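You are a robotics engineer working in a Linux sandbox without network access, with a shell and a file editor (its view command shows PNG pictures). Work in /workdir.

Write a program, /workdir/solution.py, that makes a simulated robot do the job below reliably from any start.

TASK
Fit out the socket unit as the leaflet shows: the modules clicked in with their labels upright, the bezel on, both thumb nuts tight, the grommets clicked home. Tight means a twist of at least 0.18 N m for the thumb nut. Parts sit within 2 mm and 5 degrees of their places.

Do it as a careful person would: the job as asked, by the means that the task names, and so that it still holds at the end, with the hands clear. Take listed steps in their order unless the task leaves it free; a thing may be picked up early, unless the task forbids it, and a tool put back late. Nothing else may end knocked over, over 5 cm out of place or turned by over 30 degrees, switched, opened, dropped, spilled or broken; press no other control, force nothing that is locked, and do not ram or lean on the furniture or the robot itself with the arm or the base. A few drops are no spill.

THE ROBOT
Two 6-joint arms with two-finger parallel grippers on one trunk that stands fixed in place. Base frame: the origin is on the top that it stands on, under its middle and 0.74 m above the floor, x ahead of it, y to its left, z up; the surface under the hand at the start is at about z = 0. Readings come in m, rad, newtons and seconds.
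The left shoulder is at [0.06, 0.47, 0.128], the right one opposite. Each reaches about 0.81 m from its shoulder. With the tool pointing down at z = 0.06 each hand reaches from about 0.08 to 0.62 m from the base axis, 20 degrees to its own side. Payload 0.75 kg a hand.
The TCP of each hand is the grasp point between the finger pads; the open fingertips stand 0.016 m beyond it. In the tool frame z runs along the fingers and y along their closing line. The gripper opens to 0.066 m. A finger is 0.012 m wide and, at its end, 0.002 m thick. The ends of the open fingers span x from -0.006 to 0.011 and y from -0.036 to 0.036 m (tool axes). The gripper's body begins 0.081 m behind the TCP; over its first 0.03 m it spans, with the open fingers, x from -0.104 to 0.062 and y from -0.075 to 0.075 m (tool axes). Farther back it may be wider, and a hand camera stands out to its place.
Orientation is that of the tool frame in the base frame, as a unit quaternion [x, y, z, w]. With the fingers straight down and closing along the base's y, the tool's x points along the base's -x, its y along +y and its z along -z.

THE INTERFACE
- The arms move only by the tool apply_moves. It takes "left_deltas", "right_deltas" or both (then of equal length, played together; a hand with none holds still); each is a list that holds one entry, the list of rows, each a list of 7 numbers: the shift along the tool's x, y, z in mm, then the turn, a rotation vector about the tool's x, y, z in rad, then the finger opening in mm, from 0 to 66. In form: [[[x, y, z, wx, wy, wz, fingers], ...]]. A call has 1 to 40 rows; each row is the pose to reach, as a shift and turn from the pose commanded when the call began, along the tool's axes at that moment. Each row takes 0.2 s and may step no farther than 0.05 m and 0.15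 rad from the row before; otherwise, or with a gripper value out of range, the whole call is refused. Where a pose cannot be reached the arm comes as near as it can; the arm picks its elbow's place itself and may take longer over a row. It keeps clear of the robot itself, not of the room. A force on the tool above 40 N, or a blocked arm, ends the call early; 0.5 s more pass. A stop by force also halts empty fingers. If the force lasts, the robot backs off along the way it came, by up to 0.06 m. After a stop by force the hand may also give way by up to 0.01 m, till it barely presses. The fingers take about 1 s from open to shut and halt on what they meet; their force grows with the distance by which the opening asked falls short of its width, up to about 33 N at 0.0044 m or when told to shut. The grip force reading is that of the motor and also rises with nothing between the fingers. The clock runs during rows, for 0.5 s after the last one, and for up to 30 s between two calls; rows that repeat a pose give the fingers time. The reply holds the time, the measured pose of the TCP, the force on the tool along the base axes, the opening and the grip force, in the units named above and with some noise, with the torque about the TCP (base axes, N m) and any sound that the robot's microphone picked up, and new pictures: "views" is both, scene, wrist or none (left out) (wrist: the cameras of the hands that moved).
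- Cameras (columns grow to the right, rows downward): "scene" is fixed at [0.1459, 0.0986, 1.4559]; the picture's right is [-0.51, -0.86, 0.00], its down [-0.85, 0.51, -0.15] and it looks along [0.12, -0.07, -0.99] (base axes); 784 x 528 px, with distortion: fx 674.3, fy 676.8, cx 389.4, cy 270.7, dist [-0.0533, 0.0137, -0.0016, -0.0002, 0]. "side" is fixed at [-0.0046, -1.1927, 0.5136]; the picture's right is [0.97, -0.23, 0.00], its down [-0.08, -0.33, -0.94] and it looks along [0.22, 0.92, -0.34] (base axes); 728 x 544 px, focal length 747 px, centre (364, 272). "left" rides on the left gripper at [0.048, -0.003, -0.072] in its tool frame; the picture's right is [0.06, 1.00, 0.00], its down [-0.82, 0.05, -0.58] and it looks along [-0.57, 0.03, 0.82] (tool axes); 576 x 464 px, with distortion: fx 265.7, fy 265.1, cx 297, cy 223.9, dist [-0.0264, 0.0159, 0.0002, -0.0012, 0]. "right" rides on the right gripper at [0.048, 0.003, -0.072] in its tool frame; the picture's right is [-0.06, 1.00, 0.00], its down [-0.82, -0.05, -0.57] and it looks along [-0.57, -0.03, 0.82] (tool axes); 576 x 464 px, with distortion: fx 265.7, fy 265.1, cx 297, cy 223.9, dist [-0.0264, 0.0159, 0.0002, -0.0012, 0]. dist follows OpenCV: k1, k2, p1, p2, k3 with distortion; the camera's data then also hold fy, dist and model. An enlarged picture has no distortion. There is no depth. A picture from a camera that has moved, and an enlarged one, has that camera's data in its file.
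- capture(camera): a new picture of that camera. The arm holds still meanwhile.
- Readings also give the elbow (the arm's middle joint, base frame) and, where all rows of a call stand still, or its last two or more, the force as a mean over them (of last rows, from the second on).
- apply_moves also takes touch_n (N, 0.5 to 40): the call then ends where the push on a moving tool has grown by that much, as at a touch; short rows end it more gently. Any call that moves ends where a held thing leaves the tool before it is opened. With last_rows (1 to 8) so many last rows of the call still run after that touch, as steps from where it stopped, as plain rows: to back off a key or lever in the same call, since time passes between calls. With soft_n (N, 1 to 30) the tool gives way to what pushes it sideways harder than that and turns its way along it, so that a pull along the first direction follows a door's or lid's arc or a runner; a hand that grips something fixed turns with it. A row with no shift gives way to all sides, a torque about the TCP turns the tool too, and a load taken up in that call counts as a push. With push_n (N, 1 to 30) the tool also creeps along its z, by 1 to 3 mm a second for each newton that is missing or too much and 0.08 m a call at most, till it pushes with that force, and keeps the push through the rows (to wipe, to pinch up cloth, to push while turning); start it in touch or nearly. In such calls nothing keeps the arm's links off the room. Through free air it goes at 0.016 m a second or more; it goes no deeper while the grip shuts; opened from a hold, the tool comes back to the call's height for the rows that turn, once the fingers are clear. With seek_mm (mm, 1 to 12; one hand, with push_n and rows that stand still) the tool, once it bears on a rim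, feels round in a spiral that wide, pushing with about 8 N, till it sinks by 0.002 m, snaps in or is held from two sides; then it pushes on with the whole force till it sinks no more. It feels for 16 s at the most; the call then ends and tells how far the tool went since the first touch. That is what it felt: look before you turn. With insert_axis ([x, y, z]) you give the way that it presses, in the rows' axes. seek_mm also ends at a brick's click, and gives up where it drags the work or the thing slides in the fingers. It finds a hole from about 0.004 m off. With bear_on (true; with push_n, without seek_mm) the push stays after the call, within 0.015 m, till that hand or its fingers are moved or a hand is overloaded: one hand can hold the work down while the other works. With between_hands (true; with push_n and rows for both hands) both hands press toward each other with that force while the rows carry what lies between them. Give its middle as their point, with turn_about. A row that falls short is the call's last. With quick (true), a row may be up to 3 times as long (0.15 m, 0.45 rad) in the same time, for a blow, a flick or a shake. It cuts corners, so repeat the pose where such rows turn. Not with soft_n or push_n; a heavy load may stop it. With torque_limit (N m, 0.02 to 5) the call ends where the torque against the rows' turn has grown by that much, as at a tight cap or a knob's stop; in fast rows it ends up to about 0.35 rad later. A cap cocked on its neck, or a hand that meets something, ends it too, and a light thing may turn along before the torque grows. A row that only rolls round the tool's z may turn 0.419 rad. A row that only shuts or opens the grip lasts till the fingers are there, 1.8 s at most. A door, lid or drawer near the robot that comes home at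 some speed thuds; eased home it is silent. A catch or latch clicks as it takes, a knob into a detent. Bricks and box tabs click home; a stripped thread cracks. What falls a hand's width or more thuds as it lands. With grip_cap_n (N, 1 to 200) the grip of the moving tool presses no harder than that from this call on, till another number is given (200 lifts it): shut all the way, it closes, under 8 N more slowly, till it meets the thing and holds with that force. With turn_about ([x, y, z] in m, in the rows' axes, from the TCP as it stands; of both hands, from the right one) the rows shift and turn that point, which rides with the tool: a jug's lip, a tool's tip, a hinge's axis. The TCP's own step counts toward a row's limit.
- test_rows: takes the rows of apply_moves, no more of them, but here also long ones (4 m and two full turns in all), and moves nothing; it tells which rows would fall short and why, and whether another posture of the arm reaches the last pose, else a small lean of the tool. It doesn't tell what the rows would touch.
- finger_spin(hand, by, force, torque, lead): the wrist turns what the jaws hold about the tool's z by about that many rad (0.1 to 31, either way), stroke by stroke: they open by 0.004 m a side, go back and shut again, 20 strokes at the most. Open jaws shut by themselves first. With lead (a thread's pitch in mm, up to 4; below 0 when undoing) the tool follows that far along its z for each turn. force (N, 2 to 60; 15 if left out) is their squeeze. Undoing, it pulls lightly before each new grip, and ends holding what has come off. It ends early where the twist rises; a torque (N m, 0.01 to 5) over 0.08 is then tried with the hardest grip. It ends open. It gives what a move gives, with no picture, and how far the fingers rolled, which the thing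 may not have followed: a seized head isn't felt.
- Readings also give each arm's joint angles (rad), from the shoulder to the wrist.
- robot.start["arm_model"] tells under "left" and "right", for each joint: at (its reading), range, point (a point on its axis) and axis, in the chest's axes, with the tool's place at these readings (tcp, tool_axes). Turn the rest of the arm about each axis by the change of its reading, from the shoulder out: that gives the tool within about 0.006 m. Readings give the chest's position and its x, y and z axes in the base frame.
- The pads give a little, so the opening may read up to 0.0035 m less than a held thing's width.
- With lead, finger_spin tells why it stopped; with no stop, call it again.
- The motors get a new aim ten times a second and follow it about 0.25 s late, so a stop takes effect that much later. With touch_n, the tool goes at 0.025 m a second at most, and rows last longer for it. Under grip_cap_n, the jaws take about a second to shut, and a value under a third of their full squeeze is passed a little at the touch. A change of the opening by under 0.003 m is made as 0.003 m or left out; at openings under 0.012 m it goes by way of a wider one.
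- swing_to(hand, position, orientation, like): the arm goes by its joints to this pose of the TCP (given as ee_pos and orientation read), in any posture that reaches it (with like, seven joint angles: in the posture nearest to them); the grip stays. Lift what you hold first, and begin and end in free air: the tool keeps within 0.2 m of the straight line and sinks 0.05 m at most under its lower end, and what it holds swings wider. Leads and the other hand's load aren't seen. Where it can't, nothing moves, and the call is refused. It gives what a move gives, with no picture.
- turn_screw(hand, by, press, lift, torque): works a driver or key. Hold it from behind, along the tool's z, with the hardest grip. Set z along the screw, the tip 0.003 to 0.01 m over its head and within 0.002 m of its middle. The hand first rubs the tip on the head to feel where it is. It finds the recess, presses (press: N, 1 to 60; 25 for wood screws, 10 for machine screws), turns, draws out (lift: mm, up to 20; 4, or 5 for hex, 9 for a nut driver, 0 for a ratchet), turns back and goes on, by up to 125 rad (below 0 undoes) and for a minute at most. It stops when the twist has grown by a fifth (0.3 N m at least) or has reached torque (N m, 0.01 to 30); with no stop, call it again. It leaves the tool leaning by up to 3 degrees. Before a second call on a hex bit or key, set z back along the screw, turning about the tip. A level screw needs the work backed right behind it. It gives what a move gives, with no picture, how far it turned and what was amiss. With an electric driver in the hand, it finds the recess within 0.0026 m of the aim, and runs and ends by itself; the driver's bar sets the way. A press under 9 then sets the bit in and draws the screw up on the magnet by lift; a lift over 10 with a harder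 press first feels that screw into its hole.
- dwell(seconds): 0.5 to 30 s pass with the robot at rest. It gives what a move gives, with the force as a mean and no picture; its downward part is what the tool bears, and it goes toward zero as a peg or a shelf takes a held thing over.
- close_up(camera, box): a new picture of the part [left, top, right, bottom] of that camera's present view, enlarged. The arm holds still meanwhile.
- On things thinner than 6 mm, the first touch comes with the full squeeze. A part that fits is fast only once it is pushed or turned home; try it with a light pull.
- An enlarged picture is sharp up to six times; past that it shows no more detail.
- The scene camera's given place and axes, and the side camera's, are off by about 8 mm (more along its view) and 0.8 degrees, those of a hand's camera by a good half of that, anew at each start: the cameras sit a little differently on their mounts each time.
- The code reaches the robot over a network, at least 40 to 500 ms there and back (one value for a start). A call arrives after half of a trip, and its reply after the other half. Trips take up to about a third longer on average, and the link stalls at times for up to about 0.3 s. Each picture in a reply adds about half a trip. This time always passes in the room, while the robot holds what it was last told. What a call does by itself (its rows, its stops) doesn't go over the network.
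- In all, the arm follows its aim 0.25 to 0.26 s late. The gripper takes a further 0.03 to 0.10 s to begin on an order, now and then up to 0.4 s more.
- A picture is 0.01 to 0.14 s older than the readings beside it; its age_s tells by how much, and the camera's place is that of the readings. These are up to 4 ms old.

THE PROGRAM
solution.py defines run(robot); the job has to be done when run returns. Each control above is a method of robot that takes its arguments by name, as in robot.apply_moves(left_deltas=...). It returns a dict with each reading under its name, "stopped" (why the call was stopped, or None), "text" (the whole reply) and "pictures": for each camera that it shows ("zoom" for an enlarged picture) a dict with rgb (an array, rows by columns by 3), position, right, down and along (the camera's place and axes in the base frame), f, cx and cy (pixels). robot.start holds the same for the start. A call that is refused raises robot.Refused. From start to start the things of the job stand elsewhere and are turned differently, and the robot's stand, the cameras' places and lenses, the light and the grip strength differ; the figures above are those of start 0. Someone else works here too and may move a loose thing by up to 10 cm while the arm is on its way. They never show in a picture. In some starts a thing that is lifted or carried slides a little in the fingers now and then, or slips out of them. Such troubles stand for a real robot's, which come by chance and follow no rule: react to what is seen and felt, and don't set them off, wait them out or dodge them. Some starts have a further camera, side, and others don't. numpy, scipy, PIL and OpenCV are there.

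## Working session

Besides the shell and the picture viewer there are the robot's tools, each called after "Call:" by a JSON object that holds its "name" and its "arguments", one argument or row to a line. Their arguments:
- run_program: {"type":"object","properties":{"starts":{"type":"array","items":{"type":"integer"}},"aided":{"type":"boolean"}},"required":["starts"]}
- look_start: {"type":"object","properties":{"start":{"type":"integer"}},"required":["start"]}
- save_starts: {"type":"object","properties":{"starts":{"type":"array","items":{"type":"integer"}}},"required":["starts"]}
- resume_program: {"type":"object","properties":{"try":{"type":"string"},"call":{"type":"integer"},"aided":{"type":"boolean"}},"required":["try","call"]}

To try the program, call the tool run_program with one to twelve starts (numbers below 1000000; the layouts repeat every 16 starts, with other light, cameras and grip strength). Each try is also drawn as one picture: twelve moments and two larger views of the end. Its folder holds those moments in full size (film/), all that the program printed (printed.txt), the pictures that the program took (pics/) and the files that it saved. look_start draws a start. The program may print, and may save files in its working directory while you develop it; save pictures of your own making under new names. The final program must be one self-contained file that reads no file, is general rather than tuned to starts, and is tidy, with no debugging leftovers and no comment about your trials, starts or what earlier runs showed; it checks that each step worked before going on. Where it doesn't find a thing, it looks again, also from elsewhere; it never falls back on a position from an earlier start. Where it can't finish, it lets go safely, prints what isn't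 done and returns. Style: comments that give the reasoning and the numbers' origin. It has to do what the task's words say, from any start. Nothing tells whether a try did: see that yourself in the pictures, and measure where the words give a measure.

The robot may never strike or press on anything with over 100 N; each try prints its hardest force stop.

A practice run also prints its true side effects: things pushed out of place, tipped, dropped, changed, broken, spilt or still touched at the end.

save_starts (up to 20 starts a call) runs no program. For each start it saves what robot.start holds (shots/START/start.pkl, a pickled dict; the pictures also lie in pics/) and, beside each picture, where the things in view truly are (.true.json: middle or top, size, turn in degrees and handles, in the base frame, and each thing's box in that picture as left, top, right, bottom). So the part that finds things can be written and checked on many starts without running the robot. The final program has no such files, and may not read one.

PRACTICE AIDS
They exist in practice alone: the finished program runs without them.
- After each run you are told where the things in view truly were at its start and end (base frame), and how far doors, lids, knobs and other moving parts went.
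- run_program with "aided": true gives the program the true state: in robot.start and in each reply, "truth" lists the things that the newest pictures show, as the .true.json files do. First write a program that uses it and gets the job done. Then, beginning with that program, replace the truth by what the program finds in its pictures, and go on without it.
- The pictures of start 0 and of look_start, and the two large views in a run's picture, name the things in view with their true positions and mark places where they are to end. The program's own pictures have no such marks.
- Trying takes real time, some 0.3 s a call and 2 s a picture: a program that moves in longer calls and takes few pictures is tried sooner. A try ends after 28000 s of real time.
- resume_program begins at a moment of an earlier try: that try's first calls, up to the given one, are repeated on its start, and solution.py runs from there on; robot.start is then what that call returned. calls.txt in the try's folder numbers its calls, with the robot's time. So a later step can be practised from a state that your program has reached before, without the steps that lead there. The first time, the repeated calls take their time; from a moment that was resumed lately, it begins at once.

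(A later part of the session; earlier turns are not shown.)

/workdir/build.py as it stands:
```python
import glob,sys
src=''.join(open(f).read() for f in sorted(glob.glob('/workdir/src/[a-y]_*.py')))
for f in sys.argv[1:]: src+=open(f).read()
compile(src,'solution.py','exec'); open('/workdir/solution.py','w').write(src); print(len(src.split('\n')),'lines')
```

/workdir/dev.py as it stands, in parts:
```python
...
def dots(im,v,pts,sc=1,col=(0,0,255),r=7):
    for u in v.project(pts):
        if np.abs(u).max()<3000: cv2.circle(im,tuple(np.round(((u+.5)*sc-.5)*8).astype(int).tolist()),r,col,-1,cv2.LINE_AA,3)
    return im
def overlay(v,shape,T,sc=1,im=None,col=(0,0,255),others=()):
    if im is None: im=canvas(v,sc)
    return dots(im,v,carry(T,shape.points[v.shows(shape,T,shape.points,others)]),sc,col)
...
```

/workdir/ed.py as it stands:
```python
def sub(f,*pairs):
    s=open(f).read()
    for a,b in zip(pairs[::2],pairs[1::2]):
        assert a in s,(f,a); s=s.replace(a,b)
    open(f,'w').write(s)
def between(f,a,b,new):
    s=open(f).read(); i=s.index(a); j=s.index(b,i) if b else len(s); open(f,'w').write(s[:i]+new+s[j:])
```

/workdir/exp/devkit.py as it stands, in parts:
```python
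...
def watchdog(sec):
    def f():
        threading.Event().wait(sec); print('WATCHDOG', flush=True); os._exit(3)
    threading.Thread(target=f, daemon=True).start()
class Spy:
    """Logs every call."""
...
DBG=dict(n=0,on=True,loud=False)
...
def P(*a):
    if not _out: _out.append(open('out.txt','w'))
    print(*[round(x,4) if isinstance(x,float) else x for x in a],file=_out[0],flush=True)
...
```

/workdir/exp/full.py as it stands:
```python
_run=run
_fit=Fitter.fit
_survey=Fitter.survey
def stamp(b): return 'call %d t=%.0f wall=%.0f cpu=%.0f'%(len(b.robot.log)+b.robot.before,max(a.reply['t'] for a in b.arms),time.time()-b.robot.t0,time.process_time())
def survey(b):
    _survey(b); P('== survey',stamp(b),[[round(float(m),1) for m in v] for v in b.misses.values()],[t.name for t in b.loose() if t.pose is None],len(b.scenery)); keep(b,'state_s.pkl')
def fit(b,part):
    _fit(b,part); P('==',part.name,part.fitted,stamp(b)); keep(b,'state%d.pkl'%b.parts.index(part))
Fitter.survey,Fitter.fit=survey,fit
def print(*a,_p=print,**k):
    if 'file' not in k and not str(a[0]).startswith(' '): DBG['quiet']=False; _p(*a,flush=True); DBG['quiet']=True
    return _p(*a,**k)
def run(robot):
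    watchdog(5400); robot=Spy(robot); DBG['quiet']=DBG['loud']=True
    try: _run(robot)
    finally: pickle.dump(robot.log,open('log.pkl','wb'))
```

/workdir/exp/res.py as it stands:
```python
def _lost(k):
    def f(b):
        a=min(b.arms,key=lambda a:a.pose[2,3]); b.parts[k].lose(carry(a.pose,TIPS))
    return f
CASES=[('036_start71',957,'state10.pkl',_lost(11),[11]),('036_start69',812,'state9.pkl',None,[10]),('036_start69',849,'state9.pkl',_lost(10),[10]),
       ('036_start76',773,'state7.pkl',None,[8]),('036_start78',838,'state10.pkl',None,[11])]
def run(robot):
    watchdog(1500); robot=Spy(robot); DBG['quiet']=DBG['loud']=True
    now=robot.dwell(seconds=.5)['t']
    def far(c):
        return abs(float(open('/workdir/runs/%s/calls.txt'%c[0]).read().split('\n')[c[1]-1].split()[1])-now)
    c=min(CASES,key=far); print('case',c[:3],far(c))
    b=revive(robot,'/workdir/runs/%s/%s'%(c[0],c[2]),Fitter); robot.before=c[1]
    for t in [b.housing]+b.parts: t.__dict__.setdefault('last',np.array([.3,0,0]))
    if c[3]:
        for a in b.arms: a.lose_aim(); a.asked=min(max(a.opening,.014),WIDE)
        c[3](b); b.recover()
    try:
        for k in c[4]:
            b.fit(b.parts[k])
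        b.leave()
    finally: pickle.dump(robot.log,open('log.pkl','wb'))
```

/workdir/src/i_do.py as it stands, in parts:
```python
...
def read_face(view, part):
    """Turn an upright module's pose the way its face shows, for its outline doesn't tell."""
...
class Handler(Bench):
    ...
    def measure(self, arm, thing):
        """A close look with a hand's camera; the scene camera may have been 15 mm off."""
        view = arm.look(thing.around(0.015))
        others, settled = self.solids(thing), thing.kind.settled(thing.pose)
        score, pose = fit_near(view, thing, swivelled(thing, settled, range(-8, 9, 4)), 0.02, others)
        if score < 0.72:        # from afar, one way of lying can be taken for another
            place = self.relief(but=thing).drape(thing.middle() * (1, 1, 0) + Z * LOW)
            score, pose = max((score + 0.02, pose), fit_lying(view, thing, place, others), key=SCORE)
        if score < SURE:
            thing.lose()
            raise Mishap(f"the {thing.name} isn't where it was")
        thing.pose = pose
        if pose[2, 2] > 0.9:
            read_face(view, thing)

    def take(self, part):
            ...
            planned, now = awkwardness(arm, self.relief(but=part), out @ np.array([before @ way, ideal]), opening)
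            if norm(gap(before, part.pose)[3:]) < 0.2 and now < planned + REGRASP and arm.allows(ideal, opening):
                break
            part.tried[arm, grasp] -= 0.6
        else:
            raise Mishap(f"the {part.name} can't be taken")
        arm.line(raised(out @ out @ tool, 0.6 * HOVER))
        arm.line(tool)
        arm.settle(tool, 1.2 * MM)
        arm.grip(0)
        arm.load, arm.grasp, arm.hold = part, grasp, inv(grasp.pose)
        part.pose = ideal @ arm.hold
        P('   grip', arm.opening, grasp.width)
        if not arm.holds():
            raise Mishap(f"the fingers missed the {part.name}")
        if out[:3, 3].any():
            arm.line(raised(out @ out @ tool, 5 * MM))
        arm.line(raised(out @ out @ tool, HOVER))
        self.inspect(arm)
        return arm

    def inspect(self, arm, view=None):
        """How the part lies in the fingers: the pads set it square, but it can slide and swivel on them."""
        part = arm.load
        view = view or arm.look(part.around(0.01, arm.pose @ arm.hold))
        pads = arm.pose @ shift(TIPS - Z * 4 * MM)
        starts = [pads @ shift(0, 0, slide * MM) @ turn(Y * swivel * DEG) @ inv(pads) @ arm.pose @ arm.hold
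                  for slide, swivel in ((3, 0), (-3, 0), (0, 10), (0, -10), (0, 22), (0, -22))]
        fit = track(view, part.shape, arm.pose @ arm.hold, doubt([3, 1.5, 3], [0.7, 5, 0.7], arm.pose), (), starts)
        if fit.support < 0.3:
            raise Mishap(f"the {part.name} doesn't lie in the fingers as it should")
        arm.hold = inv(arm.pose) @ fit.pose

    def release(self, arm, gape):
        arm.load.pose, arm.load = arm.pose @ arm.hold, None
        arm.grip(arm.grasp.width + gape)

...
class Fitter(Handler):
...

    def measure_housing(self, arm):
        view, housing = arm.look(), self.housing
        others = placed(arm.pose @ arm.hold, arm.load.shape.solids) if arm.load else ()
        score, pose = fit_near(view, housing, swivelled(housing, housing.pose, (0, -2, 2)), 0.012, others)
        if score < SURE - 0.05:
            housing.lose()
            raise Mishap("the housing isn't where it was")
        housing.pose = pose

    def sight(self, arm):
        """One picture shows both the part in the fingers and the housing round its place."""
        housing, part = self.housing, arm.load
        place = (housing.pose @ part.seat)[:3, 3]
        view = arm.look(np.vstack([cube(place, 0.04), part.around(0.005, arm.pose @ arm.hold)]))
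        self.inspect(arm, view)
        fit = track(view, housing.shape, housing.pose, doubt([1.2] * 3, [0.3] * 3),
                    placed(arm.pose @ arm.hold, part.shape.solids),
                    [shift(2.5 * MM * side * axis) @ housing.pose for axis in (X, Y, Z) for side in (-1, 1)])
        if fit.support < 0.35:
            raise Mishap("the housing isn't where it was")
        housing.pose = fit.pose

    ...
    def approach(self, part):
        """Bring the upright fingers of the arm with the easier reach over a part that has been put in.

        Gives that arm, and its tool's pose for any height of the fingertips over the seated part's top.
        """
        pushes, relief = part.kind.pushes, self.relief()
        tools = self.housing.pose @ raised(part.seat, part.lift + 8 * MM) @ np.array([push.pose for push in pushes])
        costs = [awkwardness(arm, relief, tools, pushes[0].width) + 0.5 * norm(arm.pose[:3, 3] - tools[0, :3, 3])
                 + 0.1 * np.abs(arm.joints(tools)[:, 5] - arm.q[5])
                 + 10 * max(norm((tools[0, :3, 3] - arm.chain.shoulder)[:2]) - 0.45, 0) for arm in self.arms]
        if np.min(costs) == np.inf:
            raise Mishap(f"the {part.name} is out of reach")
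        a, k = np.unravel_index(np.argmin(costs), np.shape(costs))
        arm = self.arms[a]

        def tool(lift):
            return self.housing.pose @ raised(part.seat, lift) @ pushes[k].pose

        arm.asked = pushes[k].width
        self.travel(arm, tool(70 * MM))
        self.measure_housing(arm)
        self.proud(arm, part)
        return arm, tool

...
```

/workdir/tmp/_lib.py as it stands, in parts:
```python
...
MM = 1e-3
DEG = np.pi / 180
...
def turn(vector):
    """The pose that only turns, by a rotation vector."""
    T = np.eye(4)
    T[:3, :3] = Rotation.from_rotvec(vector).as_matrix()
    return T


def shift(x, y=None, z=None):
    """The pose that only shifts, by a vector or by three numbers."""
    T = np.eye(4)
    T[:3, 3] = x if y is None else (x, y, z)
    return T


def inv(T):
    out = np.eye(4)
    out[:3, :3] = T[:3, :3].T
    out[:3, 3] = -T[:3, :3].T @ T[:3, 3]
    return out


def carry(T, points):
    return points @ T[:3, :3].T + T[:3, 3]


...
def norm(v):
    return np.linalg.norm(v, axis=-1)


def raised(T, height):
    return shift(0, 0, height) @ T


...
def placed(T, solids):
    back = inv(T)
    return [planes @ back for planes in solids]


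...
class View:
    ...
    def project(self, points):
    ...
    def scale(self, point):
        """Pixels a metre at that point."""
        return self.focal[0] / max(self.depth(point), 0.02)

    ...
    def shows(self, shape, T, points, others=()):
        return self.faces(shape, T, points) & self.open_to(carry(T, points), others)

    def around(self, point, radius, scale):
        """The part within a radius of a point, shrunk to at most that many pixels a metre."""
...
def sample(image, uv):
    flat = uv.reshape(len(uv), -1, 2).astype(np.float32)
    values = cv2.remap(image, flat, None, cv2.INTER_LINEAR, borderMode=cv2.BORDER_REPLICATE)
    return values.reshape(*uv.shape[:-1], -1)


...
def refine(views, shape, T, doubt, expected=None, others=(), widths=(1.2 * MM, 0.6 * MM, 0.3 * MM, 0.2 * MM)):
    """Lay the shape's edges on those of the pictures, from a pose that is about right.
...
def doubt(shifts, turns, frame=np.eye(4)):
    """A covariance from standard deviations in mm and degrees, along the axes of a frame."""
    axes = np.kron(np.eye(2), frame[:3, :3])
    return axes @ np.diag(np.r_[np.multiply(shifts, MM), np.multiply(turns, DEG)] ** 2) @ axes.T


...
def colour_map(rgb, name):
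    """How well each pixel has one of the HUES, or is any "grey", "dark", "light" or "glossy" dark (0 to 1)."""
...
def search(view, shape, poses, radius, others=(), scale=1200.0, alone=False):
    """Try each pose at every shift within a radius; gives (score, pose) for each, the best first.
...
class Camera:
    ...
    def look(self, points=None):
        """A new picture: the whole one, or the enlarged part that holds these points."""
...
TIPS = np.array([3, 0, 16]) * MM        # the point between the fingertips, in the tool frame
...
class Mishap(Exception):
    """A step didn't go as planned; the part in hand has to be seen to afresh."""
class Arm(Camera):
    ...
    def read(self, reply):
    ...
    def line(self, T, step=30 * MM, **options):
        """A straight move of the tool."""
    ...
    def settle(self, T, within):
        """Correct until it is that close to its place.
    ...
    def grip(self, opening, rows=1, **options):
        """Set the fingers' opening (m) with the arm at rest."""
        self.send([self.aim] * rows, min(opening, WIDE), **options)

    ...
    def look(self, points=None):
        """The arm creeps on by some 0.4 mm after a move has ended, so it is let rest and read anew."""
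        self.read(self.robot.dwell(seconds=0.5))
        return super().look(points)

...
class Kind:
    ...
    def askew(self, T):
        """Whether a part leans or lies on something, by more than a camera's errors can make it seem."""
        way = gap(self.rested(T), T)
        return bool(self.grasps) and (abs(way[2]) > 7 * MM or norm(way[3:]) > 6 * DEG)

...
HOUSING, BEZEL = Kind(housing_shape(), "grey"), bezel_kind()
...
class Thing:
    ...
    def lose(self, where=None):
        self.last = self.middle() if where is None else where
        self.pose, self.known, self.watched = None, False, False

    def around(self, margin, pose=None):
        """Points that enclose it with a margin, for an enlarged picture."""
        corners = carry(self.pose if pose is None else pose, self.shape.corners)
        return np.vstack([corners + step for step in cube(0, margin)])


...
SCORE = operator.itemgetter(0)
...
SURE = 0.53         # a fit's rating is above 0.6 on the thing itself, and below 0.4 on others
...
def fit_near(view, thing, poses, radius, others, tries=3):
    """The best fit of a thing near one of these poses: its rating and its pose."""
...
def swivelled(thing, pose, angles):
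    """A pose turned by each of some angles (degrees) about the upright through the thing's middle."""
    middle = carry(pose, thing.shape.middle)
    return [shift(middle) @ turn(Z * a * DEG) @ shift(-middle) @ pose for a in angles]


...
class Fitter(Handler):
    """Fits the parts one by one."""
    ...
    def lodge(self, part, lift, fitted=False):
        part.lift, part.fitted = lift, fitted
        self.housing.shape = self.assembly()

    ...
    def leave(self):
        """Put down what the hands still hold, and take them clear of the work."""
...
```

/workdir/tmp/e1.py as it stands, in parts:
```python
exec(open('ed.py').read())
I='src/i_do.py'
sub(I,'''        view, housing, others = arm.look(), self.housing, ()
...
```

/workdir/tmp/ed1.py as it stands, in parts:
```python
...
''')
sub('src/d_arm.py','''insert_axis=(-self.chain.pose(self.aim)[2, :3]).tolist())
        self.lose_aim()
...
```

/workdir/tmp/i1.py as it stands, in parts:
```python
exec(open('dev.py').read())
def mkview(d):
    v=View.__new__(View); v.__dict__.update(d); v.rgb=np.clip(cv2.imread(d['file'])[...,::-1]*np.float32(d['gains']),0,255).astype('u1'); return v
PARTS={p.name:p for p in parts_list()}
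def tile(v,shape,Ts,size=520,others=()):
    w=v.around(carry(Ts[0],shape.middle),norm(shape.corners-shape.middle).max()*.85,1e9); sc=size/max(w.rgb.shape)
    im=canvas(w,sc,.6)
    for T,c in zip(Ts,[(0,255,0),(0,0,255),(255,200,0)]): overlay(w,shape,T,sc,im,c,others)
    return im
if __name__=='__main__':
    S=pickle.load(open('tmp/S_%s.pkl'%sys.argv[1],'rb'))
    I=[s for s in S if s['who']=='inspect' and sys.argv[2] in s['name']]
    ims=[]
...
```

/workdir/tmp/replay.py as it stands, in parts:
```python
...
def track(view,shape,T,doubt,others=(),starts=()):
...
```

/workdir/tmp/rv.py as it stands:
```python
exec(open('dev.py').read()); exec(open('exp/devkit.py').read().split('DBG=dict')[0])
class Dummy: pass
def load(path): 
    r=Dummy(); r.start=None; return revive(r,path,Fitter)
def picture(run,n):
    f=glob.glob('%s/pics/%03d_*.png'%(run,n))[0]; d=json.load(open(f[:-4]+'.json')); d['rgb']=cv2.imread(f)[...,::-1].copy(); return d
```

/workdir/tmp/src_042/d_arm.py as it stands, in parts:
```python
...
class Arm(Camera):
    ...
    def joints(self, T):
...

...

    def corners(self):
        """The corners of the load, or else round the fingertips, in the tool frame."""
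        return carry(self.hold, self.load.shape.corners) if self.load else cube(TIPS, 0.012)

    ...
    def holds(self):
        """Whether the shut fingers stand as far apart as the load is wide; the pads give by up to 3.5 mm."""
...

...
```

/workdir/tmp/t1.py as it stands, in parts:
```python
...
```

```bash
cd /workdir; pkill -f replay_all; pkill -f replay.py; cat > tmp/e3.py <<'E'
exec(open('ed.py').read())
I='src/i_do.py'
sub(I,'''        arm.settle(tool, 1.2 * MM)
        arm.grip(0)
        arm.load, arm.grasp, arm.hold = part, grasp, inv(grasp.pose)
        part.pose = ideal @ arm.hold
''','''        arm.settle(tool, 1.2 * MM)
        beside = (inv(arm.pose) @ tool)[0, 3]       # the fingers centre it along y, but not along x
        arm.grip(0)
        arm.load, arm.grasp, arm.hold = part, grasp, shift(X * beside) @ inv(grasp.pose)
        part.pose = ideal @ inv(grasp.pose)
''')
between(I,'''    def inspect(self, arm, view=None):''','''    def release(self''','''    def inspect(self, arm, view=None, least=0.0):
        """How the part lies in the fingers: the pads set it square, but it can slide and swivel on them.

        Unless its face has moved in the picture by the least distance given, it counts as not having stirred.
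        """
        part, pose = arm.load, arm.pose @ arm.hold
        view = view or arm.look(part.around(0.01, pose))
        pads = arm.pose @ shift(TIPS - Z * 4 * MM)
        starts = [pads @ shift(0, 0, slide * MM) @ turn(Y * swivel * DEG) @ inv(pads) @ pose
                  for slide, swivel in ((3, 0), (-3, 0), (0, 10), (0, -10), (0, 22), (0, -22))]
        # Of the bezel's ends only the far one shows, edge-on; along its rail it was seen better before the grasp.
        along = 0.15 if part.kind is BEZEL else 3
        fit = track(view, part.shape, pose, doubt([along, 1.5, 3], [0.7, 5, 0.7], arm.pose), (), starts)
        if fit.support < 0.3:
            raise Mishap(f"the {part.name} doesn't lie in the fingers as it should")
        if norm(view.project(fit.pose[:3, 3]) - view.project(pose[:3, 3])) >= least * view.scale(pose[:3, 3]):
            arm.hold = inv(arm.pose) @ fit.pose

''')
sub(I,'''        self.inspect(arm, view)
        fit = track(view, housing''','''        # The bays' dark edges can pass for a module's foot; a true slide moves its face by 0.7 mm or more.
        self.inspect(arm, view, least=0.6 * MM)
        fit = track(view, housing''')
E
python tmp/e3.py; cat exp/drop.py | head -60
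```

```text
import random as _r
DROP=dict(count=None,done=set(),part=None)
_rows=Arm.play_rows
def play_rows(a,rows,aim,**o):
    moving=np.abs(np.array(rows)[:,:3]).max()>8 and not o
    if a.load and moving and a.asked==0:
        if DROP['part'] is not a.grasp:
            DROP['part']=a.grasp; DROP['count']=_r.choice([0,1,1,1,1,1,2,2,3]) if a.load.name not in DROP['done'] and _r.random()<.75 else None
        if DROP['count'] is not None:
            DROP['count']-=1
            if DROP['count']<0:
                DROP['count']=None; DROP['done'].add(a.load.name); n=_r.randrange(max(1,len(rows)-4),len(rows)+1) if _r.random()<.4 else _r.randrange(1,len(rows)+1)
                w=min(66,a.opening/MM+7); R=[[float(v) for v in (*r,0 if k<n-2 else w)] for k,r in enumerate(rows[:n])]; R.append(R[-1])
                r=a.robot.apply_moves(**{a.name+'_deltas':[R]}); a.read(r)
                a.read(a.robot.apply_moves(**{a.name+'_deltas':[[[0,0,0,0,0,0,0]]]})); a.lose_aim()
                P('DROPPED',a.load.name,n,len(rows),carry(a.pose,TIPS)*1000,'call',len(a.robot.log))
                raise Mishap('dropped')
    return _rows(a,rows,aim,**o)
Arm.play_rows=play_rows
_release=Handler.release
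def release(b,arm,gape): _release(b,arm,gape); DROP['part']=None
Handler.release=release
def run(robot):
    watchdog(6500); robot=Spy(robot); DBG['quiet']=DBG['loud']=True; _r.seed(int(robot.start['left_ee_pos'][0]*1e4)+SEED)
    try:
        b=Fitter(robot); b.survey(); res=[]
        for p in b.parts:
            if time.time()-robot.t0>4800: break
            n=len(robot.log); b.fit(p); DROP['part']=None; res.append('%s%s%d'%('D' if p.name in DROP['done'] else '-','+' if p.fitted else 'FAIL',len(robot.log)-n))
            if not p.fitted:
                b.leave()
                if p is b.bezel: break
        b.leave(); DBG['quiet']=False; sys.stdout.write(' '.join(res)+'\n')
    finally: pickle.dump(robot.log,open('log.pkl','wb'))
def print(*a,**k):
    if 'file' in k: return __builtins__['print'](*a,**k) if isinstance(__builtins__,dict) else __builtins__.print(*a,**k)
    P(*a)
SEED=0
```

```bash
cd /workdir; python tmp/t1.py runs/042_start79 600 626 | cut -c1-200; cat > tmp/e4.py <<'E'
exec(open('ed.py').read())
between('exp/res.py','CASES=','def run(robot):','''def _lodged(k):
    def f(b): b.lodge(b.parts[k],b.parts[k].kind.perch)
    return f
CASES=[('042_start79',607,'state5.pkl',_lodged(6),[6]),('042_start79',678,'state5.pkl',_lodged(6),[6]),('042_start80',657,'state6.pkl',_lodged(7),[7])]
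''')
E
python tmp/e4.py; cat > exp/jam.py <<'E'
import random as _r
JAM=set()
_line_up,_plug_in=Fitter.line_up,Fitter.plug_in
def line_up(b,arm,same):
    tool=_line_up(b,arm,same); part=arm.load; b.jam=False
    if part.name in JAM or _r.random()<.2: JAM.add(part.name); return tool
    JAM.add(part.name); b.jam=True; a=_r.uniform(0,6.28); d=shift(np.array([np.cos(a),np.sin(a),0])*_r.uniform(2.5,6)*MM)
    P('JAM',part.name,d[:2,3]*1000); arm.line(d@tool(part.kind.entry+3*MM))
    return lambda lift: d@tool(lift)
def plug_in(b,arm,same):
    b.jam=False
    try: _plug_in(b,arm,same)
    except Mishap as m:
        if not(b.jam and arm.load and _r.random()<.5): raise
        part=arm.load; P('LETGO',part.name,m,'call',len(b.robot.log)); b.release(arm,8*MM); part.seat=part.seat@same; b.lodge(part,part.kind.perch); arm.line(raised(arm.pose,35*MM))
Fitter.line_up,Fitter.plug_in=line_up,plug_in
def run(robot):
    watchdog(6500); robot=Spy(robot); DBG['quiet']=DBG['loud']=True; _r.seed(int(robot.start['left_ee_pos'][0]*1e4)+SEED)
    try:
        b=Fitter(robot); b.survey(); res=[]
        for p in b.parts:
            if time.time()-robot.t0>4000: break
            n=len(robot.log); b.fit(p); res.append('%s%d'%('+' if p.fitted else 'FAIL',len(robot.log)-n))
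            if not p.fitted:
                b.leave()
                if p is b.bezel: break
        b.leave(); DBG['quiet']=False; sys.stdout.write(' '.join(res)+'\n')
    finally: pickle.dump(robot.log,open('log.pkl','wb'))
def print(*a,**k):
    if 'file' in k: return __builtins__['print'](*a,**k) if isinstance(__builtins__,dict) else __builtins__.print(*a,**k)
    P(*a)
SEED=0
E
python build.py exp/devkit.py exp/full.py exp/res.py
```

```text
600 close_up right
601 1082.2 apply right (3, array([-5.705, -3.116, 18.696,  0.006,  0.01 , -0.004,  0.   ])) [ 0.15  -0.009  0.088] [1.264 0.468 1.401 0.281 1.326 1.206] [0.3, 4.9, 13.0] 0.0214 
602 1083.6 apply right (4, array([-3.784, -0.637, 10.581,  0.001, -0.004, -0.   ,  0.   ])) [ 0.145 -0.009  0.082] [1.272 0.471 1.419 0.286 1.304 1.199] [-3.3, -4.2, 15.5] 0.0215 
603 1084.7 dwell right  [ 0.145 -0.009  0.082] [1.272 0.471 1.421 0.286 1.304 1.199] [-3.5, -3.8, 16.0] 0.0214 
604 close_up right
605 1086.7 apply right (1, array([ 0. ,  0. ,  0. ,  0. ,  0. ,  0. , 30.3])) [ 0.144 -0.009  0.082] [1.272 0.471 1.419 0.288 1.307 1.199] [-1.7, -4.2, -0.5] 0.0304 
606 1088.3 apply right (5, array([ 25.278,   5.303, -56.931,  -0.03 ,   0.006,  -0.015,  30.3  ])) [ 0.146 -0.011  0.117] [1.267 0.435 1.358 0.283 1.403 1.222] [0.2, 1.4, -4.5] 0.0304 
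607 1092.5 apply right (18, array([  5.697,   3.891, -20.353,   0.22 ,  -0.197,  -1.564,  28.   ])) [ 0.145 -0.007  0.138] [ 1.384  0.4    1.318  0.014  1.412 -0.169] [0.4, 4.0, -3.8] 0.0274 
608 1093.6 dwell right  [ 0.145 -0.006  0.138] [ 1.384  0.398  1.318  0.014  1.41  -0.175] [1.2, 5.9, -1.6] 0.0274 
609 capture right
610 1095.5 dwell right  [ 0.145 -0.006  0.139] [ 1.384  0.396  1.318  0.014  1.408 -0.176] [2.3, 7.4, -1.7] 0.0274 
611 close_up right
612 1097.9 apply right (6, array([ 6.957, -3.698, 76.236, -0.022,  0.049,  0.008, 28.   ])) [ 0.147 -0.007  0.084] [ 1.374  0.445  1.428  0.026  1.262 -0.195] [-0.5, -1.9, 11.1] 0.0275 
613 1098.7 apply right (1, array([-0.49 ,  1.33 ,  2.995, -0.001,  0.002,  0.011, 28.   ])) [ 0.147 -0.007  0.084] [ 1.374  0.447  1.428  0.026  1.262 -0.188] [-0.1, -3.2, 14.3] 0.0275 
614 1099.5 apply right (1, array([-0.261,  0.045,  2.907, -0.001,  0.002,  0.001, 28.   ])) [ 0.147 -0.007  0.084] [ 1.374  0.447  1.428  0.026  1.262 -0.188] [-2.9, -12.1, 16.3] 0.0275 
615 1100.2 apply right (1, array([-0.267,  0.061,  2.247, -0.001,  0.001,  0.001, 28.   ])) [ 0.147 -0.007  0.084] [ 1.374  0.447  1.426  0.026  1.262 -0.187] [-3.4, -15.8, 19.6] 0.0276 
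616 1101.0 apply right (1, array([-0.28 , -0.587,  1.053,  0.003, -0.   , -0.005, 28.   ])) [ 0.147 -0.007  0.084] [ 1.374  0.447  1.426  0.028  1.26  -0.192] [-2.2, -10.5, 21.5] 0.0278 
617 1101.8 apply right (1, array([-0.287, -0.066,  0.374,  0.   , -0.002,  0.005, 28.   ])) [ 0.147 -0.005  0.083] [ 1.375  0.449  1.426  0.03   1.255 -0.192] [-1.0, -9.2, 22.1] 0.0278 
618 1102.6 apply right (1, array([ 2.062, -0.151,  0.4  ,  0.001,  0.01 ,  0.002, 28.   ])) [ 0.147 -0.005  0.083] [ 1.374  0.449  1.426  0.031  1.257 -0.188] [-1.8, -6.7, 19.7] 0.0278 
619 1103.8 apply right (3, array([-0.777, -0.65 ,  8.463,  0.002, -0.006,  0.001, 28.   ])) [ 0.147 -0.005  0.083] [ 1.374  0.44   1.44   0.03   1.237 -0.192] [-1.5, -6.0, 36.1] 0.028 
620 1105.4 apply right (5, array([ 6.412,  1.774,  1.454, -0.01 ,  0.04 , -0.005, 28.   ])) [ 0.147 -0.006  0.083] [ 1.374  0.443  1.435  0.031  1.246 -0.185] [-1.5, -7.0, 23.4] 0.028 
621 1107.0 apply right (5, array([ 1.456,  0.146,  4.411, -0.002,  0.01 ,  0.   , 28.   ])) [ 0.147 -0.006  0.083] [ 1.372  0.447  1.429  0.033  1.253 -0.183] [-0.8, -2.9, 29.0] 0.028 
622 1108.6 apply right (5, array([ 1.369,  0.138,  4.125, -0.002,  0.009,  0.   , 28.   ])) [ 0.147 -0.006  0.083] [ 1.374  0.449  1.429  0.033  1.251 -0.182] [-1.1, -5.6, 33.7] 0.0281 
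623 1110.2 apply right (5, array([ 1.322,  0.135,  3.929, -0.002,  0.009,  0.   , 28.   ])) [ 0.147 -0.006  0.082] [ 1.374  0.449  1.429  0.031  1.251 -0.182] [0.2, 0.1, 39.5] 0.0282 
624 1112.0 apply right (6, array([  -7.669,    2.586, -106.666,    0.022,   -0.11 ,   -0.018,   28.   ])) [ 0.147 -0.005  0.136] [ 1.375  0.417  1.297  0.028  1.429 -0.182] [-0.6, 1.1, -4.9] 0.0274 
625 1113.0 dwell right  [ 0.147 -0.005  0.137] [ 1.375  0.417  1.295  0.028  1.429 -0.182] [-0.3, 0.9, -5.4] 0.0274 
626 capture right
2321 lines
```

Call:
{"name": "resume_program", "arguments": {
  "try": "042_start79",
  "call": 678,
  "aided": true
}}

```text
start 79: the program ran to its end; ended at 1334 s after 102 calls; force stops 2, the hardest at 41 N; side effects: none; picture: runs/043_start79/film.png
truly, at the start (base frame, m): socket unit housing middle [0.175, 0.0, 0.033], turned -90.0 degrees; bezel middle [0.343, 0.025, 0.019], turned -98.0 degrees; mains socket module middle [0.038, 0.175, 0.02], turned 151.0 degrees; mains socket module middle [0.219, 0.311, 0.02], turned 94.0 degrees; switch module middle [0.382, 0.273, 0.02], turned 157.0 degrees; charging module middle [0.314, -0.268, 0.011], turned 22.0 degrees; laptop module middle [0.38, -0.191, 0.011], turned 157.0 degrees; video module middle [0.286, 0.297, 0.011], turned -161.0 degrees; network module middle [0.076, -0.337, 0.011], turned -69.0 degrees; network module middle [0.231, -0.352, 0.011], turned 138.0 degrees; audio module middle [0.144, -0.243, 0.011], turned -100.0 degrees; thumb nut middle [0.078, -0.104, 0.007], turned -76.0 degrees; cable grommet middle [0.213, 0.223, 0.014], turned -112.0 degrees; thumb nut middle [0.41, -0.273, 0.007], turned -17.0 degrees; cable grommet middle [0.424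, 0.373, 0.014], turned 114.0 degrees; bezel rest middle [0.343, 0.025, 0.007], turned -98.0 degrees
truly, at the end (base frame, m): socket unit housing middle [0.175, 0.0, 0.033], turned -90.0 degrees; bezel middle [0.343, 0.025, 0.019], turned -98.0 degrees; mains socket module middle [0.199, 0.046, 0.035], turned 90.0 degrees; mains socket module middle [0.199, 0.0, 0.035], turned 90.0 degrees; switch module middle [0.199, -0.046, 0.035], turned -90.0 degrees; charging module middle [0.152, 0.058, 0.035], turned -90.0 degrees; laptop module middle [0.152, 0.035, 0.035], turned -90.0 degrees; video module middle [0.152, 0.012, 0.035], turned -90.0 degrees; network module middle [0.152, -0.011, 0.035], turned -90.0 degrees; network module middle [0.231, -0.352, 0.011], turned 138.0 degrees; audio module middle [0.144, -0.243, 0.011], turned -100.0 degrees; thumb nut middle [0.078, -0.104, 0.007], turned -76.0 degrees; cable grommet middle [0.213, 0.223, 0.014], turned -112.0 degrees; thumb nut middle [0.41, -0.273, 0.007], turned -17.0 degrees; cable grommet middle [0.424, 0.373, 0.014], turned 114.0 degrees
case ('042_start79', 678, 'state5.pkl') 1.099999999999909
Trying anew: the blue network module stands askew in its bay.
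Trying anew: the blue network module has caught on its way in.
```

Call:
{"name": "resume_program", "arguments": {
  "try": "042_start80",
  "call": 657,
  "aided": true
}}

```text
start 80: the program ran to its end; ended at 1731 s after 145 calls; force stops 0; side effects: none; picture: runs/044_start80/film.png
truly, at the start (base frame, m): socket unit housing middle [0.206, -0.048, 0.033], turned 140.0 degrees; bezel middle [0.458, 0.002, 0.019], turned -80.0 degrees; mains socket module middle [0.275, 0.257, 0.02], turned -133.0 degrees; mains socket module middle [0.38, 0.399, 0.02], turned -104.0 degrees; switch module middle [0.354, 0.245, 0.02], turned 59.0 degrees; charging module middle [0.387, -0.336, 0.011], turned -89.0 degrees; laptop module middle [0.476, -0.189, 0.011], turned 85.0 degrees; video module middle [0.458, 0.206, 0.011], turned -99.0 degrees; network module middle [0.241, -0.355, 0.011], turned 166.0 degrees; network module middle [0.248, -0.265, 0.011], turned -1.0 degrees; audio module middle [0.463, -0.319, 0.011], turned -67.0 degrees; thumb nut middle [0.127, -0.274, 0.007], turned 79.0 degrees; cable grommet middle [0.527, 0.295, 0.014], turned -19.0 degrees; thumb nut middle [0.42, -0.388, 0.007], turned 173.0 degrees; cable grommet middle [0.294, 0.121, 0.014], turned 79.0 degrees; bezel rest middle [0.458, 0.002, 0.007], turned -80.0 degrees
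truly, at the end (base frame, m): socket unit housing middle [0.206, -0.049, 0.033], turned 140.0 degrees; bezel middle [0.458, 0.002, 0.019], turned -80.0 degrees; mains socket module middle [0.227, -0.096, 0.035], turned 140.0 degrees; mains socket module middle [0.191, -0.067, 0.035], turned 140.0 degrees; switch module middle [0.156, -0.037, 0.035], turned 140.0 degrees; charging module middle [0.265, -0.067, 0.035], turned 140.0 degrees; laptop module middle [0.248, -0.053, 0.035], turned 140.0 degrees; video module middle [0.23, -0.038, 0.035], turned 140.0 degrees; network module middle [0.212, -0.023, 0.035], turned 140.0 degrees; network module middle [0.193, -0.011, 0.057], turned 140.0 degrees; audio module middle [0.463, -0.319, 0.011], turned -67.0 degrees; thumb nut middle [0.127, -0.274, 0.007], turned 79.0 degrees; cable grommet middle [0.527, 0.295, 0.014], turned -19.0 degrees; thumb nut middle [0.42, -0.388, 0.007], turned 173.0 degrees; cable grommet middle [0.294, 0.121, 0.014], turned 79.0 degrees
case ('042_start80', 657, 'state6.pkl') 1.099999999999909
Trying anew: the housing isn't where it was.
Trying anew: the housing isn't where it was.
Trying anew: the housing isn't where it was.
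Trying anew: the housing isn't where it was.
Trying anew: the housing isn't where it was.
Trying anew: the housing isn't where it was.
Trying anew: the housing isn't where it was.
Trying anew: the housing isn't where it was.
Trying anew: the housing isn't where it was.
Trying anew: the housing isn't where it was.
Trying anew: the housing isn't where it was.
Trying anew: the housing isn't where it was.
Trying anew: the housing isn't where it was.
Trying anew: the housing isn't where it was.
Trying anew: the housing isn't where it was.
Trying anew: the housing isn't where it was.
Trying anew: the housing isn't where it was.
Trying anew: the housing isn't where it was.
```

```bash
cd /workdir; cut -c1-130 runs/043_start79/out.txt | grep -v " proud 0"; head -8 runs/044_start80/out.txt; cat > tmp/h1.py <<'E'
exec(open('tmp/rv.py').read()); exec(open('tmp/i1.py').read().split('\nif __name__')[0].split('\n',1)[1])
b=load('runs/042_start80/state6.pkl'); b.lodge(b.parts[7],.011)
S=pickle.load(open('tmp/S_042_start80.pkl','rb'))
s=[s for s in S if s['who']=='measure_housing'][-15]
v=mkview(s['view']); sh=b.housing.shape; b.housing.pose=s['T']
r,pose=fit_near(v,b.housing,swivelled(b.housing,s['T'],(0,-2,2)),.012,())
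fit=refine([v],sh,pose,doubt([1]*3,[.3]*3)); print(r,fit.support,fit.count,search(v,sh,[pose],0,(),600)[0][0])
for name,pts in sh.paint:
    p=carry(pose,pts[v.shows(sh,pose,pts)]); print(name,len(p),colour_map(sample(v.rgb,v.project(p)),name).ravel() if len(p) else '')
im=overlay(v,sh,pose,2); 
for name,pts in sh.paint: dots(im,v,carry(pose,pts[v.shows(sh,pose,pts)]),2,(0,255,0),25)
cv2.imwrite('tmp/m.png',im[:600])
E
timeout 100 python tmp/h1.py
```

```text
case ('042_start79', 678, 'state5.pkl') 1.1
    1 measure_housing housing 0.66 [-0.16 -1.45 -0.61  0.05  0.08  0.43]
   proud [ 0.49  3.45  0.45  6.07  0.41  8.15  0.4  10.91  0.27 11.58  0.32 15.66]
    8 proud blue network module 0.71 [ 71.95 305.8   57.53 -46.84  92.47  99.63]
Trying anew: the blue network module stands askew in its bay.
    9 measure blue network module 0.73 [0.02 1.08 1.54 3.57 6.2  2.51]
   face blue network module 4.2057 5.2346
   grip 0.0218 0.0223
    10 inspect 0.50 [ 4.19  0.43 -6.1  -3.36  7.14 -2.74]
blue network module left 90 12 0 None
    11 measure_housing housing 0.68 [-0.26  1.82 -0.25  0.36 -1.27 -0.42]
    12 inspect 0.57 [-0.64 -0.13  2.22 -2.09  2.92  0.22]
    13 sight 0.60 [ 0.43 -0.09  0.02  0.11 -0.34 -0.14]
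   lined 0.043 0.0009
    14 inspect 0.62 [-0.31  0.09  1.04 -2.93  1.61 -0.37]
    15 sight 0.64 [-0.13 -0.34  0.7  -0.02  0.69  0.04]
   lined 0.033 0.0007
   lower 0.022 [-0.67 -0.16 24.21 -2.57 -1.27  0.15] [ 1.5 -3.9  7.5]
   lower 0.011 [ -1.09  -0.65  23.44 -14.87  -2.5   -7.71] [ 0.3 -2.2 20.5]
    16 inspect 0.56 [-0.25 -0.12  0.06 -0.7  -0.96 -1.25]
   in 24.2437
Trying anew: the blue network module has caught on its way in.
blue network module left 90 12 0 [0.1  0.2  0.04]
    17 inspect 0.56 [-0.84 -0.09 -4.47 -7.17  3.49  1.41]
   set down [-0.61  0.47 -2.81  3.95  0.98 -4.1 ] [-0.3 -1.   4.3]
    18 measure blue network module 0.77 [ 0.81 -5.3  -0.48 -0.03 -0.15  6.43]
   face blue network module 4.0092 5.0876
   grip 0.0438 0.0448
    19 inspect 0.81 [ 0.17 -0.98  1.52  0.4   0.37  0.07]
blue network module left 0 0 1 None
    20 measure_housing housing 0.73 [ 0.27 -0.33 -0.63 -0.2   0.39  0.1 ]
    21 inspect 0.79 [-0.05  0.   -0.12 -0.02 -0.31 -0.06]
    22 sight 0.68 [ 0.26 -0.26 -0.36  0.38 -0.01  0.03]
   lined 0.043 0.0005
    23 inspect 0.74 [-0.04  0.03 -0.09 -0.1  -0.2  -0.05]
    24 sight 0.63 [-0.16  0.2   0.22  0.01 -0.04  0.07]
   lined 0.033 0.0015
   lower 0.022 [-0.4  -0.21 27.67 -3.15  1.93 -0.39] [ 0.3 -1.9 14.7]
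   seek [-0.02  0.09 15.47] [ 1.2  0.8 -3. ] stops so far: 2, the hardest at 41 N
   lower 0.011 [-0.02  0.25 14.28 -3.2   2.13  1.59] [ 0.4 -1.6  7.4]
    25 inspect 0.67 [-0.15 -0.08 -0.3  -1.28 -0.13 -0.08]
   in 14.2826
    26 measure_housing housing 0.66 [-0.21 -0.79  0.3  -0.64  0.43  0.13]
   proud [ 0.57 12.6   0.41 13.93  0.81 12.71  0.81 12.75  0.8  12.75  0.38 17.98]
   lower 0.0097 [-0.07  0.12 12.5   7.61  0.22  1.49] [1.2 2.7 8. ]
   press right 13 [ 0.03 -0.58  9.61  3.38  1.66 -1.19] [ 0.7  2.3 14.5] stops so far: 2, the hardest at 41 N
   press right 16 [ 0.11 -0.57  4.12  0.57  1.77 -0.85] [ 1.9  9.4 15.6] stops so far: 2, the hardest at 41 N
   press right 19 [-0.   -0.26 -0.56 -2.23  1.84 -0.58] [ 1.5  7.8 19.1] heard: snap stops so far: 2, the hardest at 41 N
   press right 22 [-0.12 -0.15 -0.76  3.47 -0.93 -0.43] [ 2.1 10.2 33.5] stops so far: 2, the hardest at 41 N
== blue network module True call 778 t=1324 wall=82 cpu=10
case ('042_start80', 657, 'state6.pkl') 1.1
    1 measure_housing housing 0.46 [-0.16  0.44 -0.44  0.16  0.37 -0.3 ]
Trying anew: the housing isn't where it was.
    2 measure_housing housing 0.45 [-0.02  0.28  0.68 -0.6  -0.05 -0.05]
Trying anew: the housing isn't where it was.
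    3 measure_housing housing 0.46 [ 6.14 -4.96  0.5  -0.78 -0.01 -0.29]
Trying anew: the housing isn't where it was.
    4 measure_housing housing 0.46 [-0.17  0.44  0.51 -0.34  0.02 -0.19]
0.41214689170355934 0.3939749829385544 408 0.4434210594746729
grey 4 [0.91 0.87 0.85 0.91]
dark 3 [0.   0.89 0.51]
```

View /workdir/tmp/m.png

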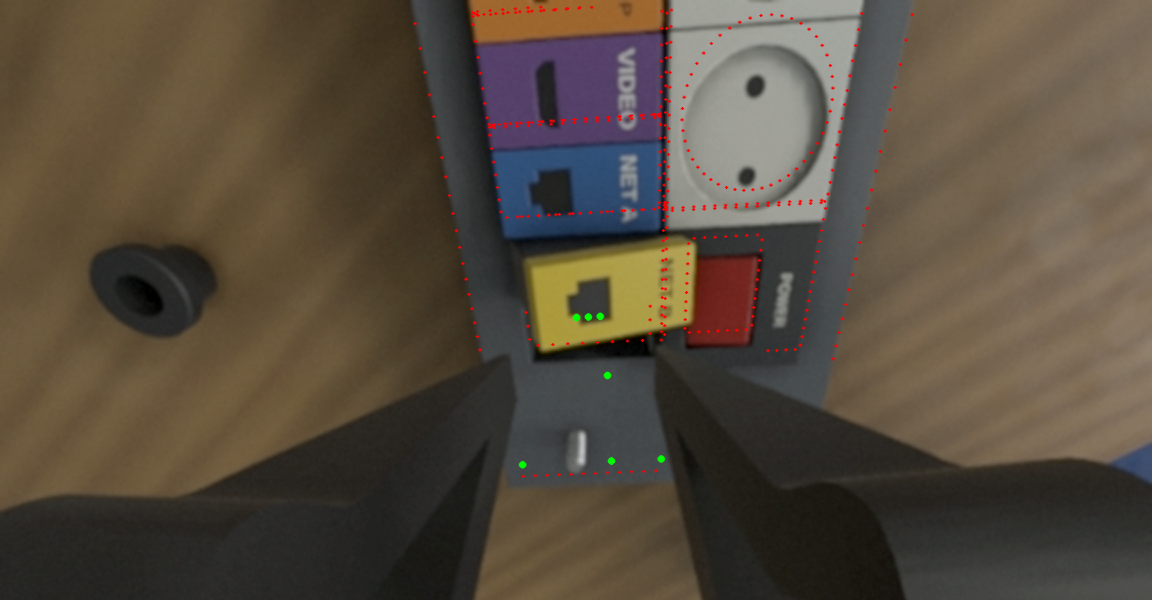

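```bash
cd /workdir; cat > tmp/e5.py <<'E'
exec(open('ed.py').read())
I='src/i_do.py'
between(I,'''    def measure_housing(self, arm):''','''    def sight(self''','''    def track_housing(self, arm, view, spread):
        """The housing's fit near its known pose, within so many millimetres and a quarter as many degrees."""
        housing = self.housing
        starts = [shift(2.5 * MM * side * axis) @ housing.pose for axis in (X, Y, Z) for side in (-1, 1)]
        return track(view, housing.shape, housing.pose, doubt([spread] * 3, [spread / 4] * 3), arm.burden(), starts)

    def measure_housing(self, arm):
        view, housing = arm.look(), self.housing
        score, pose = fit_near(view, housing, swivelled(housing, housing.pose, (0, -2, 2)), 0.012, arm.burden())
        if score < 0.6:     # what lies across a bay misleads the search by colours, but leaves the edges
            fit = self.track_housing(arm, view, 2.5)
            score, pose = max((score, pose), (fit.support, fit.pose), key=SCORE)
        if score < SURE - 0.05:
            housing.lose()
            raise Mishap("the housing isn't where it was")
        housing.pose = pose

''')
between(I,'''        fit = track(view, housing.shape, housing.pose, doubt([1.2]''','''        if fit.support < 0.35:''','''        fit = self.track_housing(arm, view, 1.2)
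''')
sub(I,'''        if pose[2, 2] > 0.9:
            read_face(view, thing)
''','''        # A small part that stands askew is set down first, for it may well swivel as it is pulled free.
        if pose[2, 2] > 0.9 and (thing.kind is BEZEL or not thing.kind.askew(pose)):
            read_face(view, thing)
''','''                 + 0.1 * np.abs(arm.joints(tools)[:, 5] - arm.q[5])
''','''                 + 0.1 * np.abs(arm.joints(tools)[:, 5] - arm.q[5]) + [part.tried[arm, push] for push in pushes]
''','''        arm = self.arms[a]

        def tool(lift):
            return self.housing.pose @ raised(part.seat, lift) @ pushes[k].pose
''','''        arm = self.arms[a]
        part.tried[arm, pushes[k]] += 0.4

        def tool(lift):
            return self.housing.pose @ raised(part.seat, lift) @ pushes[k].pose
''')
sub('src/d_arm.py','''    def corners(self):''','''    def burden(self):
        """The solids of what it holds."""
        return placed(self.pose @ self.hold, self.load.shape.solids) if self.load else []

    def corners(self):''')
E
python tmp/e5.py; python build.py exp/devkit.py exp/full.py exp/res.py
```

```text
2333 lines
```

Call:
{"name": "resume_program", "arguments": {
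  "try": "042_start80",
  "call": 657,
  "aided": true
}}

```text
start 80: the program ran to its end; ended at 1293 s after 73 calls; force stops 0; side effects: none; picture: runs/045_start80/film.png
truly, at the start (base frame, m): socket unit housing middle [0.206, -0.048, 0.033], turned 140.0 degrees; bezel middle [0.458, 0.002, 0.019], turned -80.0 degrees; mains socket module middle [0.275, 0.257, 0.02], turned -133.0 degrees; mains socket module middle [0.38, 0.399, 0.02], turned -104.0 degrees; switch module middle [0.354, 0.245, 0.02], turned 59.0 degrees; charging module middle [0.387, -0.336, 0.011], turned -89.0 degrees; laptop module middle [0.476, -0.189, 0.011], turned 85.0 degrees; video module middle [0.458, 0.206, 0.011], turned -99.0 degrees; network module middle [0.241, -0.355, 0.011], turned 166.0 degrees; network module middle [0.248, -0.265, 0.011], turned -1.0 degrees; audio module middle [0.463, -0.319, 0.011], turned -67.0 degrees; thumb nut middle [0.127, -0.274, 0.007], turned 79.0 degrees; cable grommet middle [0.527, 0.295, 0.014], turned -19.0 degrees; thumb nut middle [0.42, -0.388, 0.007], turned 173.0 degrees; cable grommet middle [0.294, 0.121, 0.014], turned 79.0 degrees; bezel rest middle [0.458, 0.002, 0.007], turned -80.0 degrees
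truly, at the end (base frame, m): socket unit housing middle [0.206, -0.049, 0.033], turned 140.0 degrees; bezel middle [0.458, 0.002, 0.019], turned -80.0 degrees; mains socket module middle [0.227, -0.096, 0.035], turned 140.0 degrees; mains socket module middle [0.191, -0.067, 0.035], turned 140.0 degrees; switch module middle [0.156, -0.037, 0.035], turned 140.0 degrees; charging module middle [0.265, -0.067, 0.035], turned 140.0 degrees; laptop module middle [0.248, -0.053, 0.035], turned 140.0 degrees; video module middle [0.23, -0.038, 0.035], turned 140.0 degrees; network module middle [0.212, -0.023, 0.035], turned 140.0 degrees; network module middle [0.195, -0.008, 0.034], turned 140.0 degrees; audio module middle [0.463, -0.319, 0.011], turned -67.0 degrees; thumb nut middle [0.127, -0.274, 0.007], turned 79.0 degrees; cable grommet middle [0.527, 0.295, 0.014], turned -19.0 degrees; thumb nut middle [0.42, -0.388, 0.007], turned 173.0 degrees; cable grommet middle [0.294, 0.121, 0.014], turned 79.0 degrees
case ('042_start80', 657, 'state6.pkl') 1.099999999999909
Trying anew: the yellow network module stands askew in its bay.
```

```bash
cd /workdir; ls; ls runs | tail -5; wc -l src/*; cat build.py
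```

```text
build.py
dev.py
ed.py
exp
pics
runs
shots
solution.py
src
start0
tmp
tools_mont.py
042_start89
042_start91
043_start79
044_start80
045_start80
   179 src/a_geom.py
   345 src/b_see.py
    91 src/c_kin.py
   237 src/d_arm.py
   245 src/e_parts.py
   153 src/f_cal.py
   372 src/g_bench.py
   126 src/h_plan.py
   436 src/i_do.py
    16 src/j_run.py
  2200 total
import glob,sys
src=''.join(open(f).read() for f in sorted(glob.glob('/workdir/src/[a-y]_*.py')))
for f in sys.argv[1:]: src+=open(f).read()
compile(src,'solution.py','exec'); open('/workdir/solution.py','w').write(src); print(len(src.split('\n')),'lines')
```

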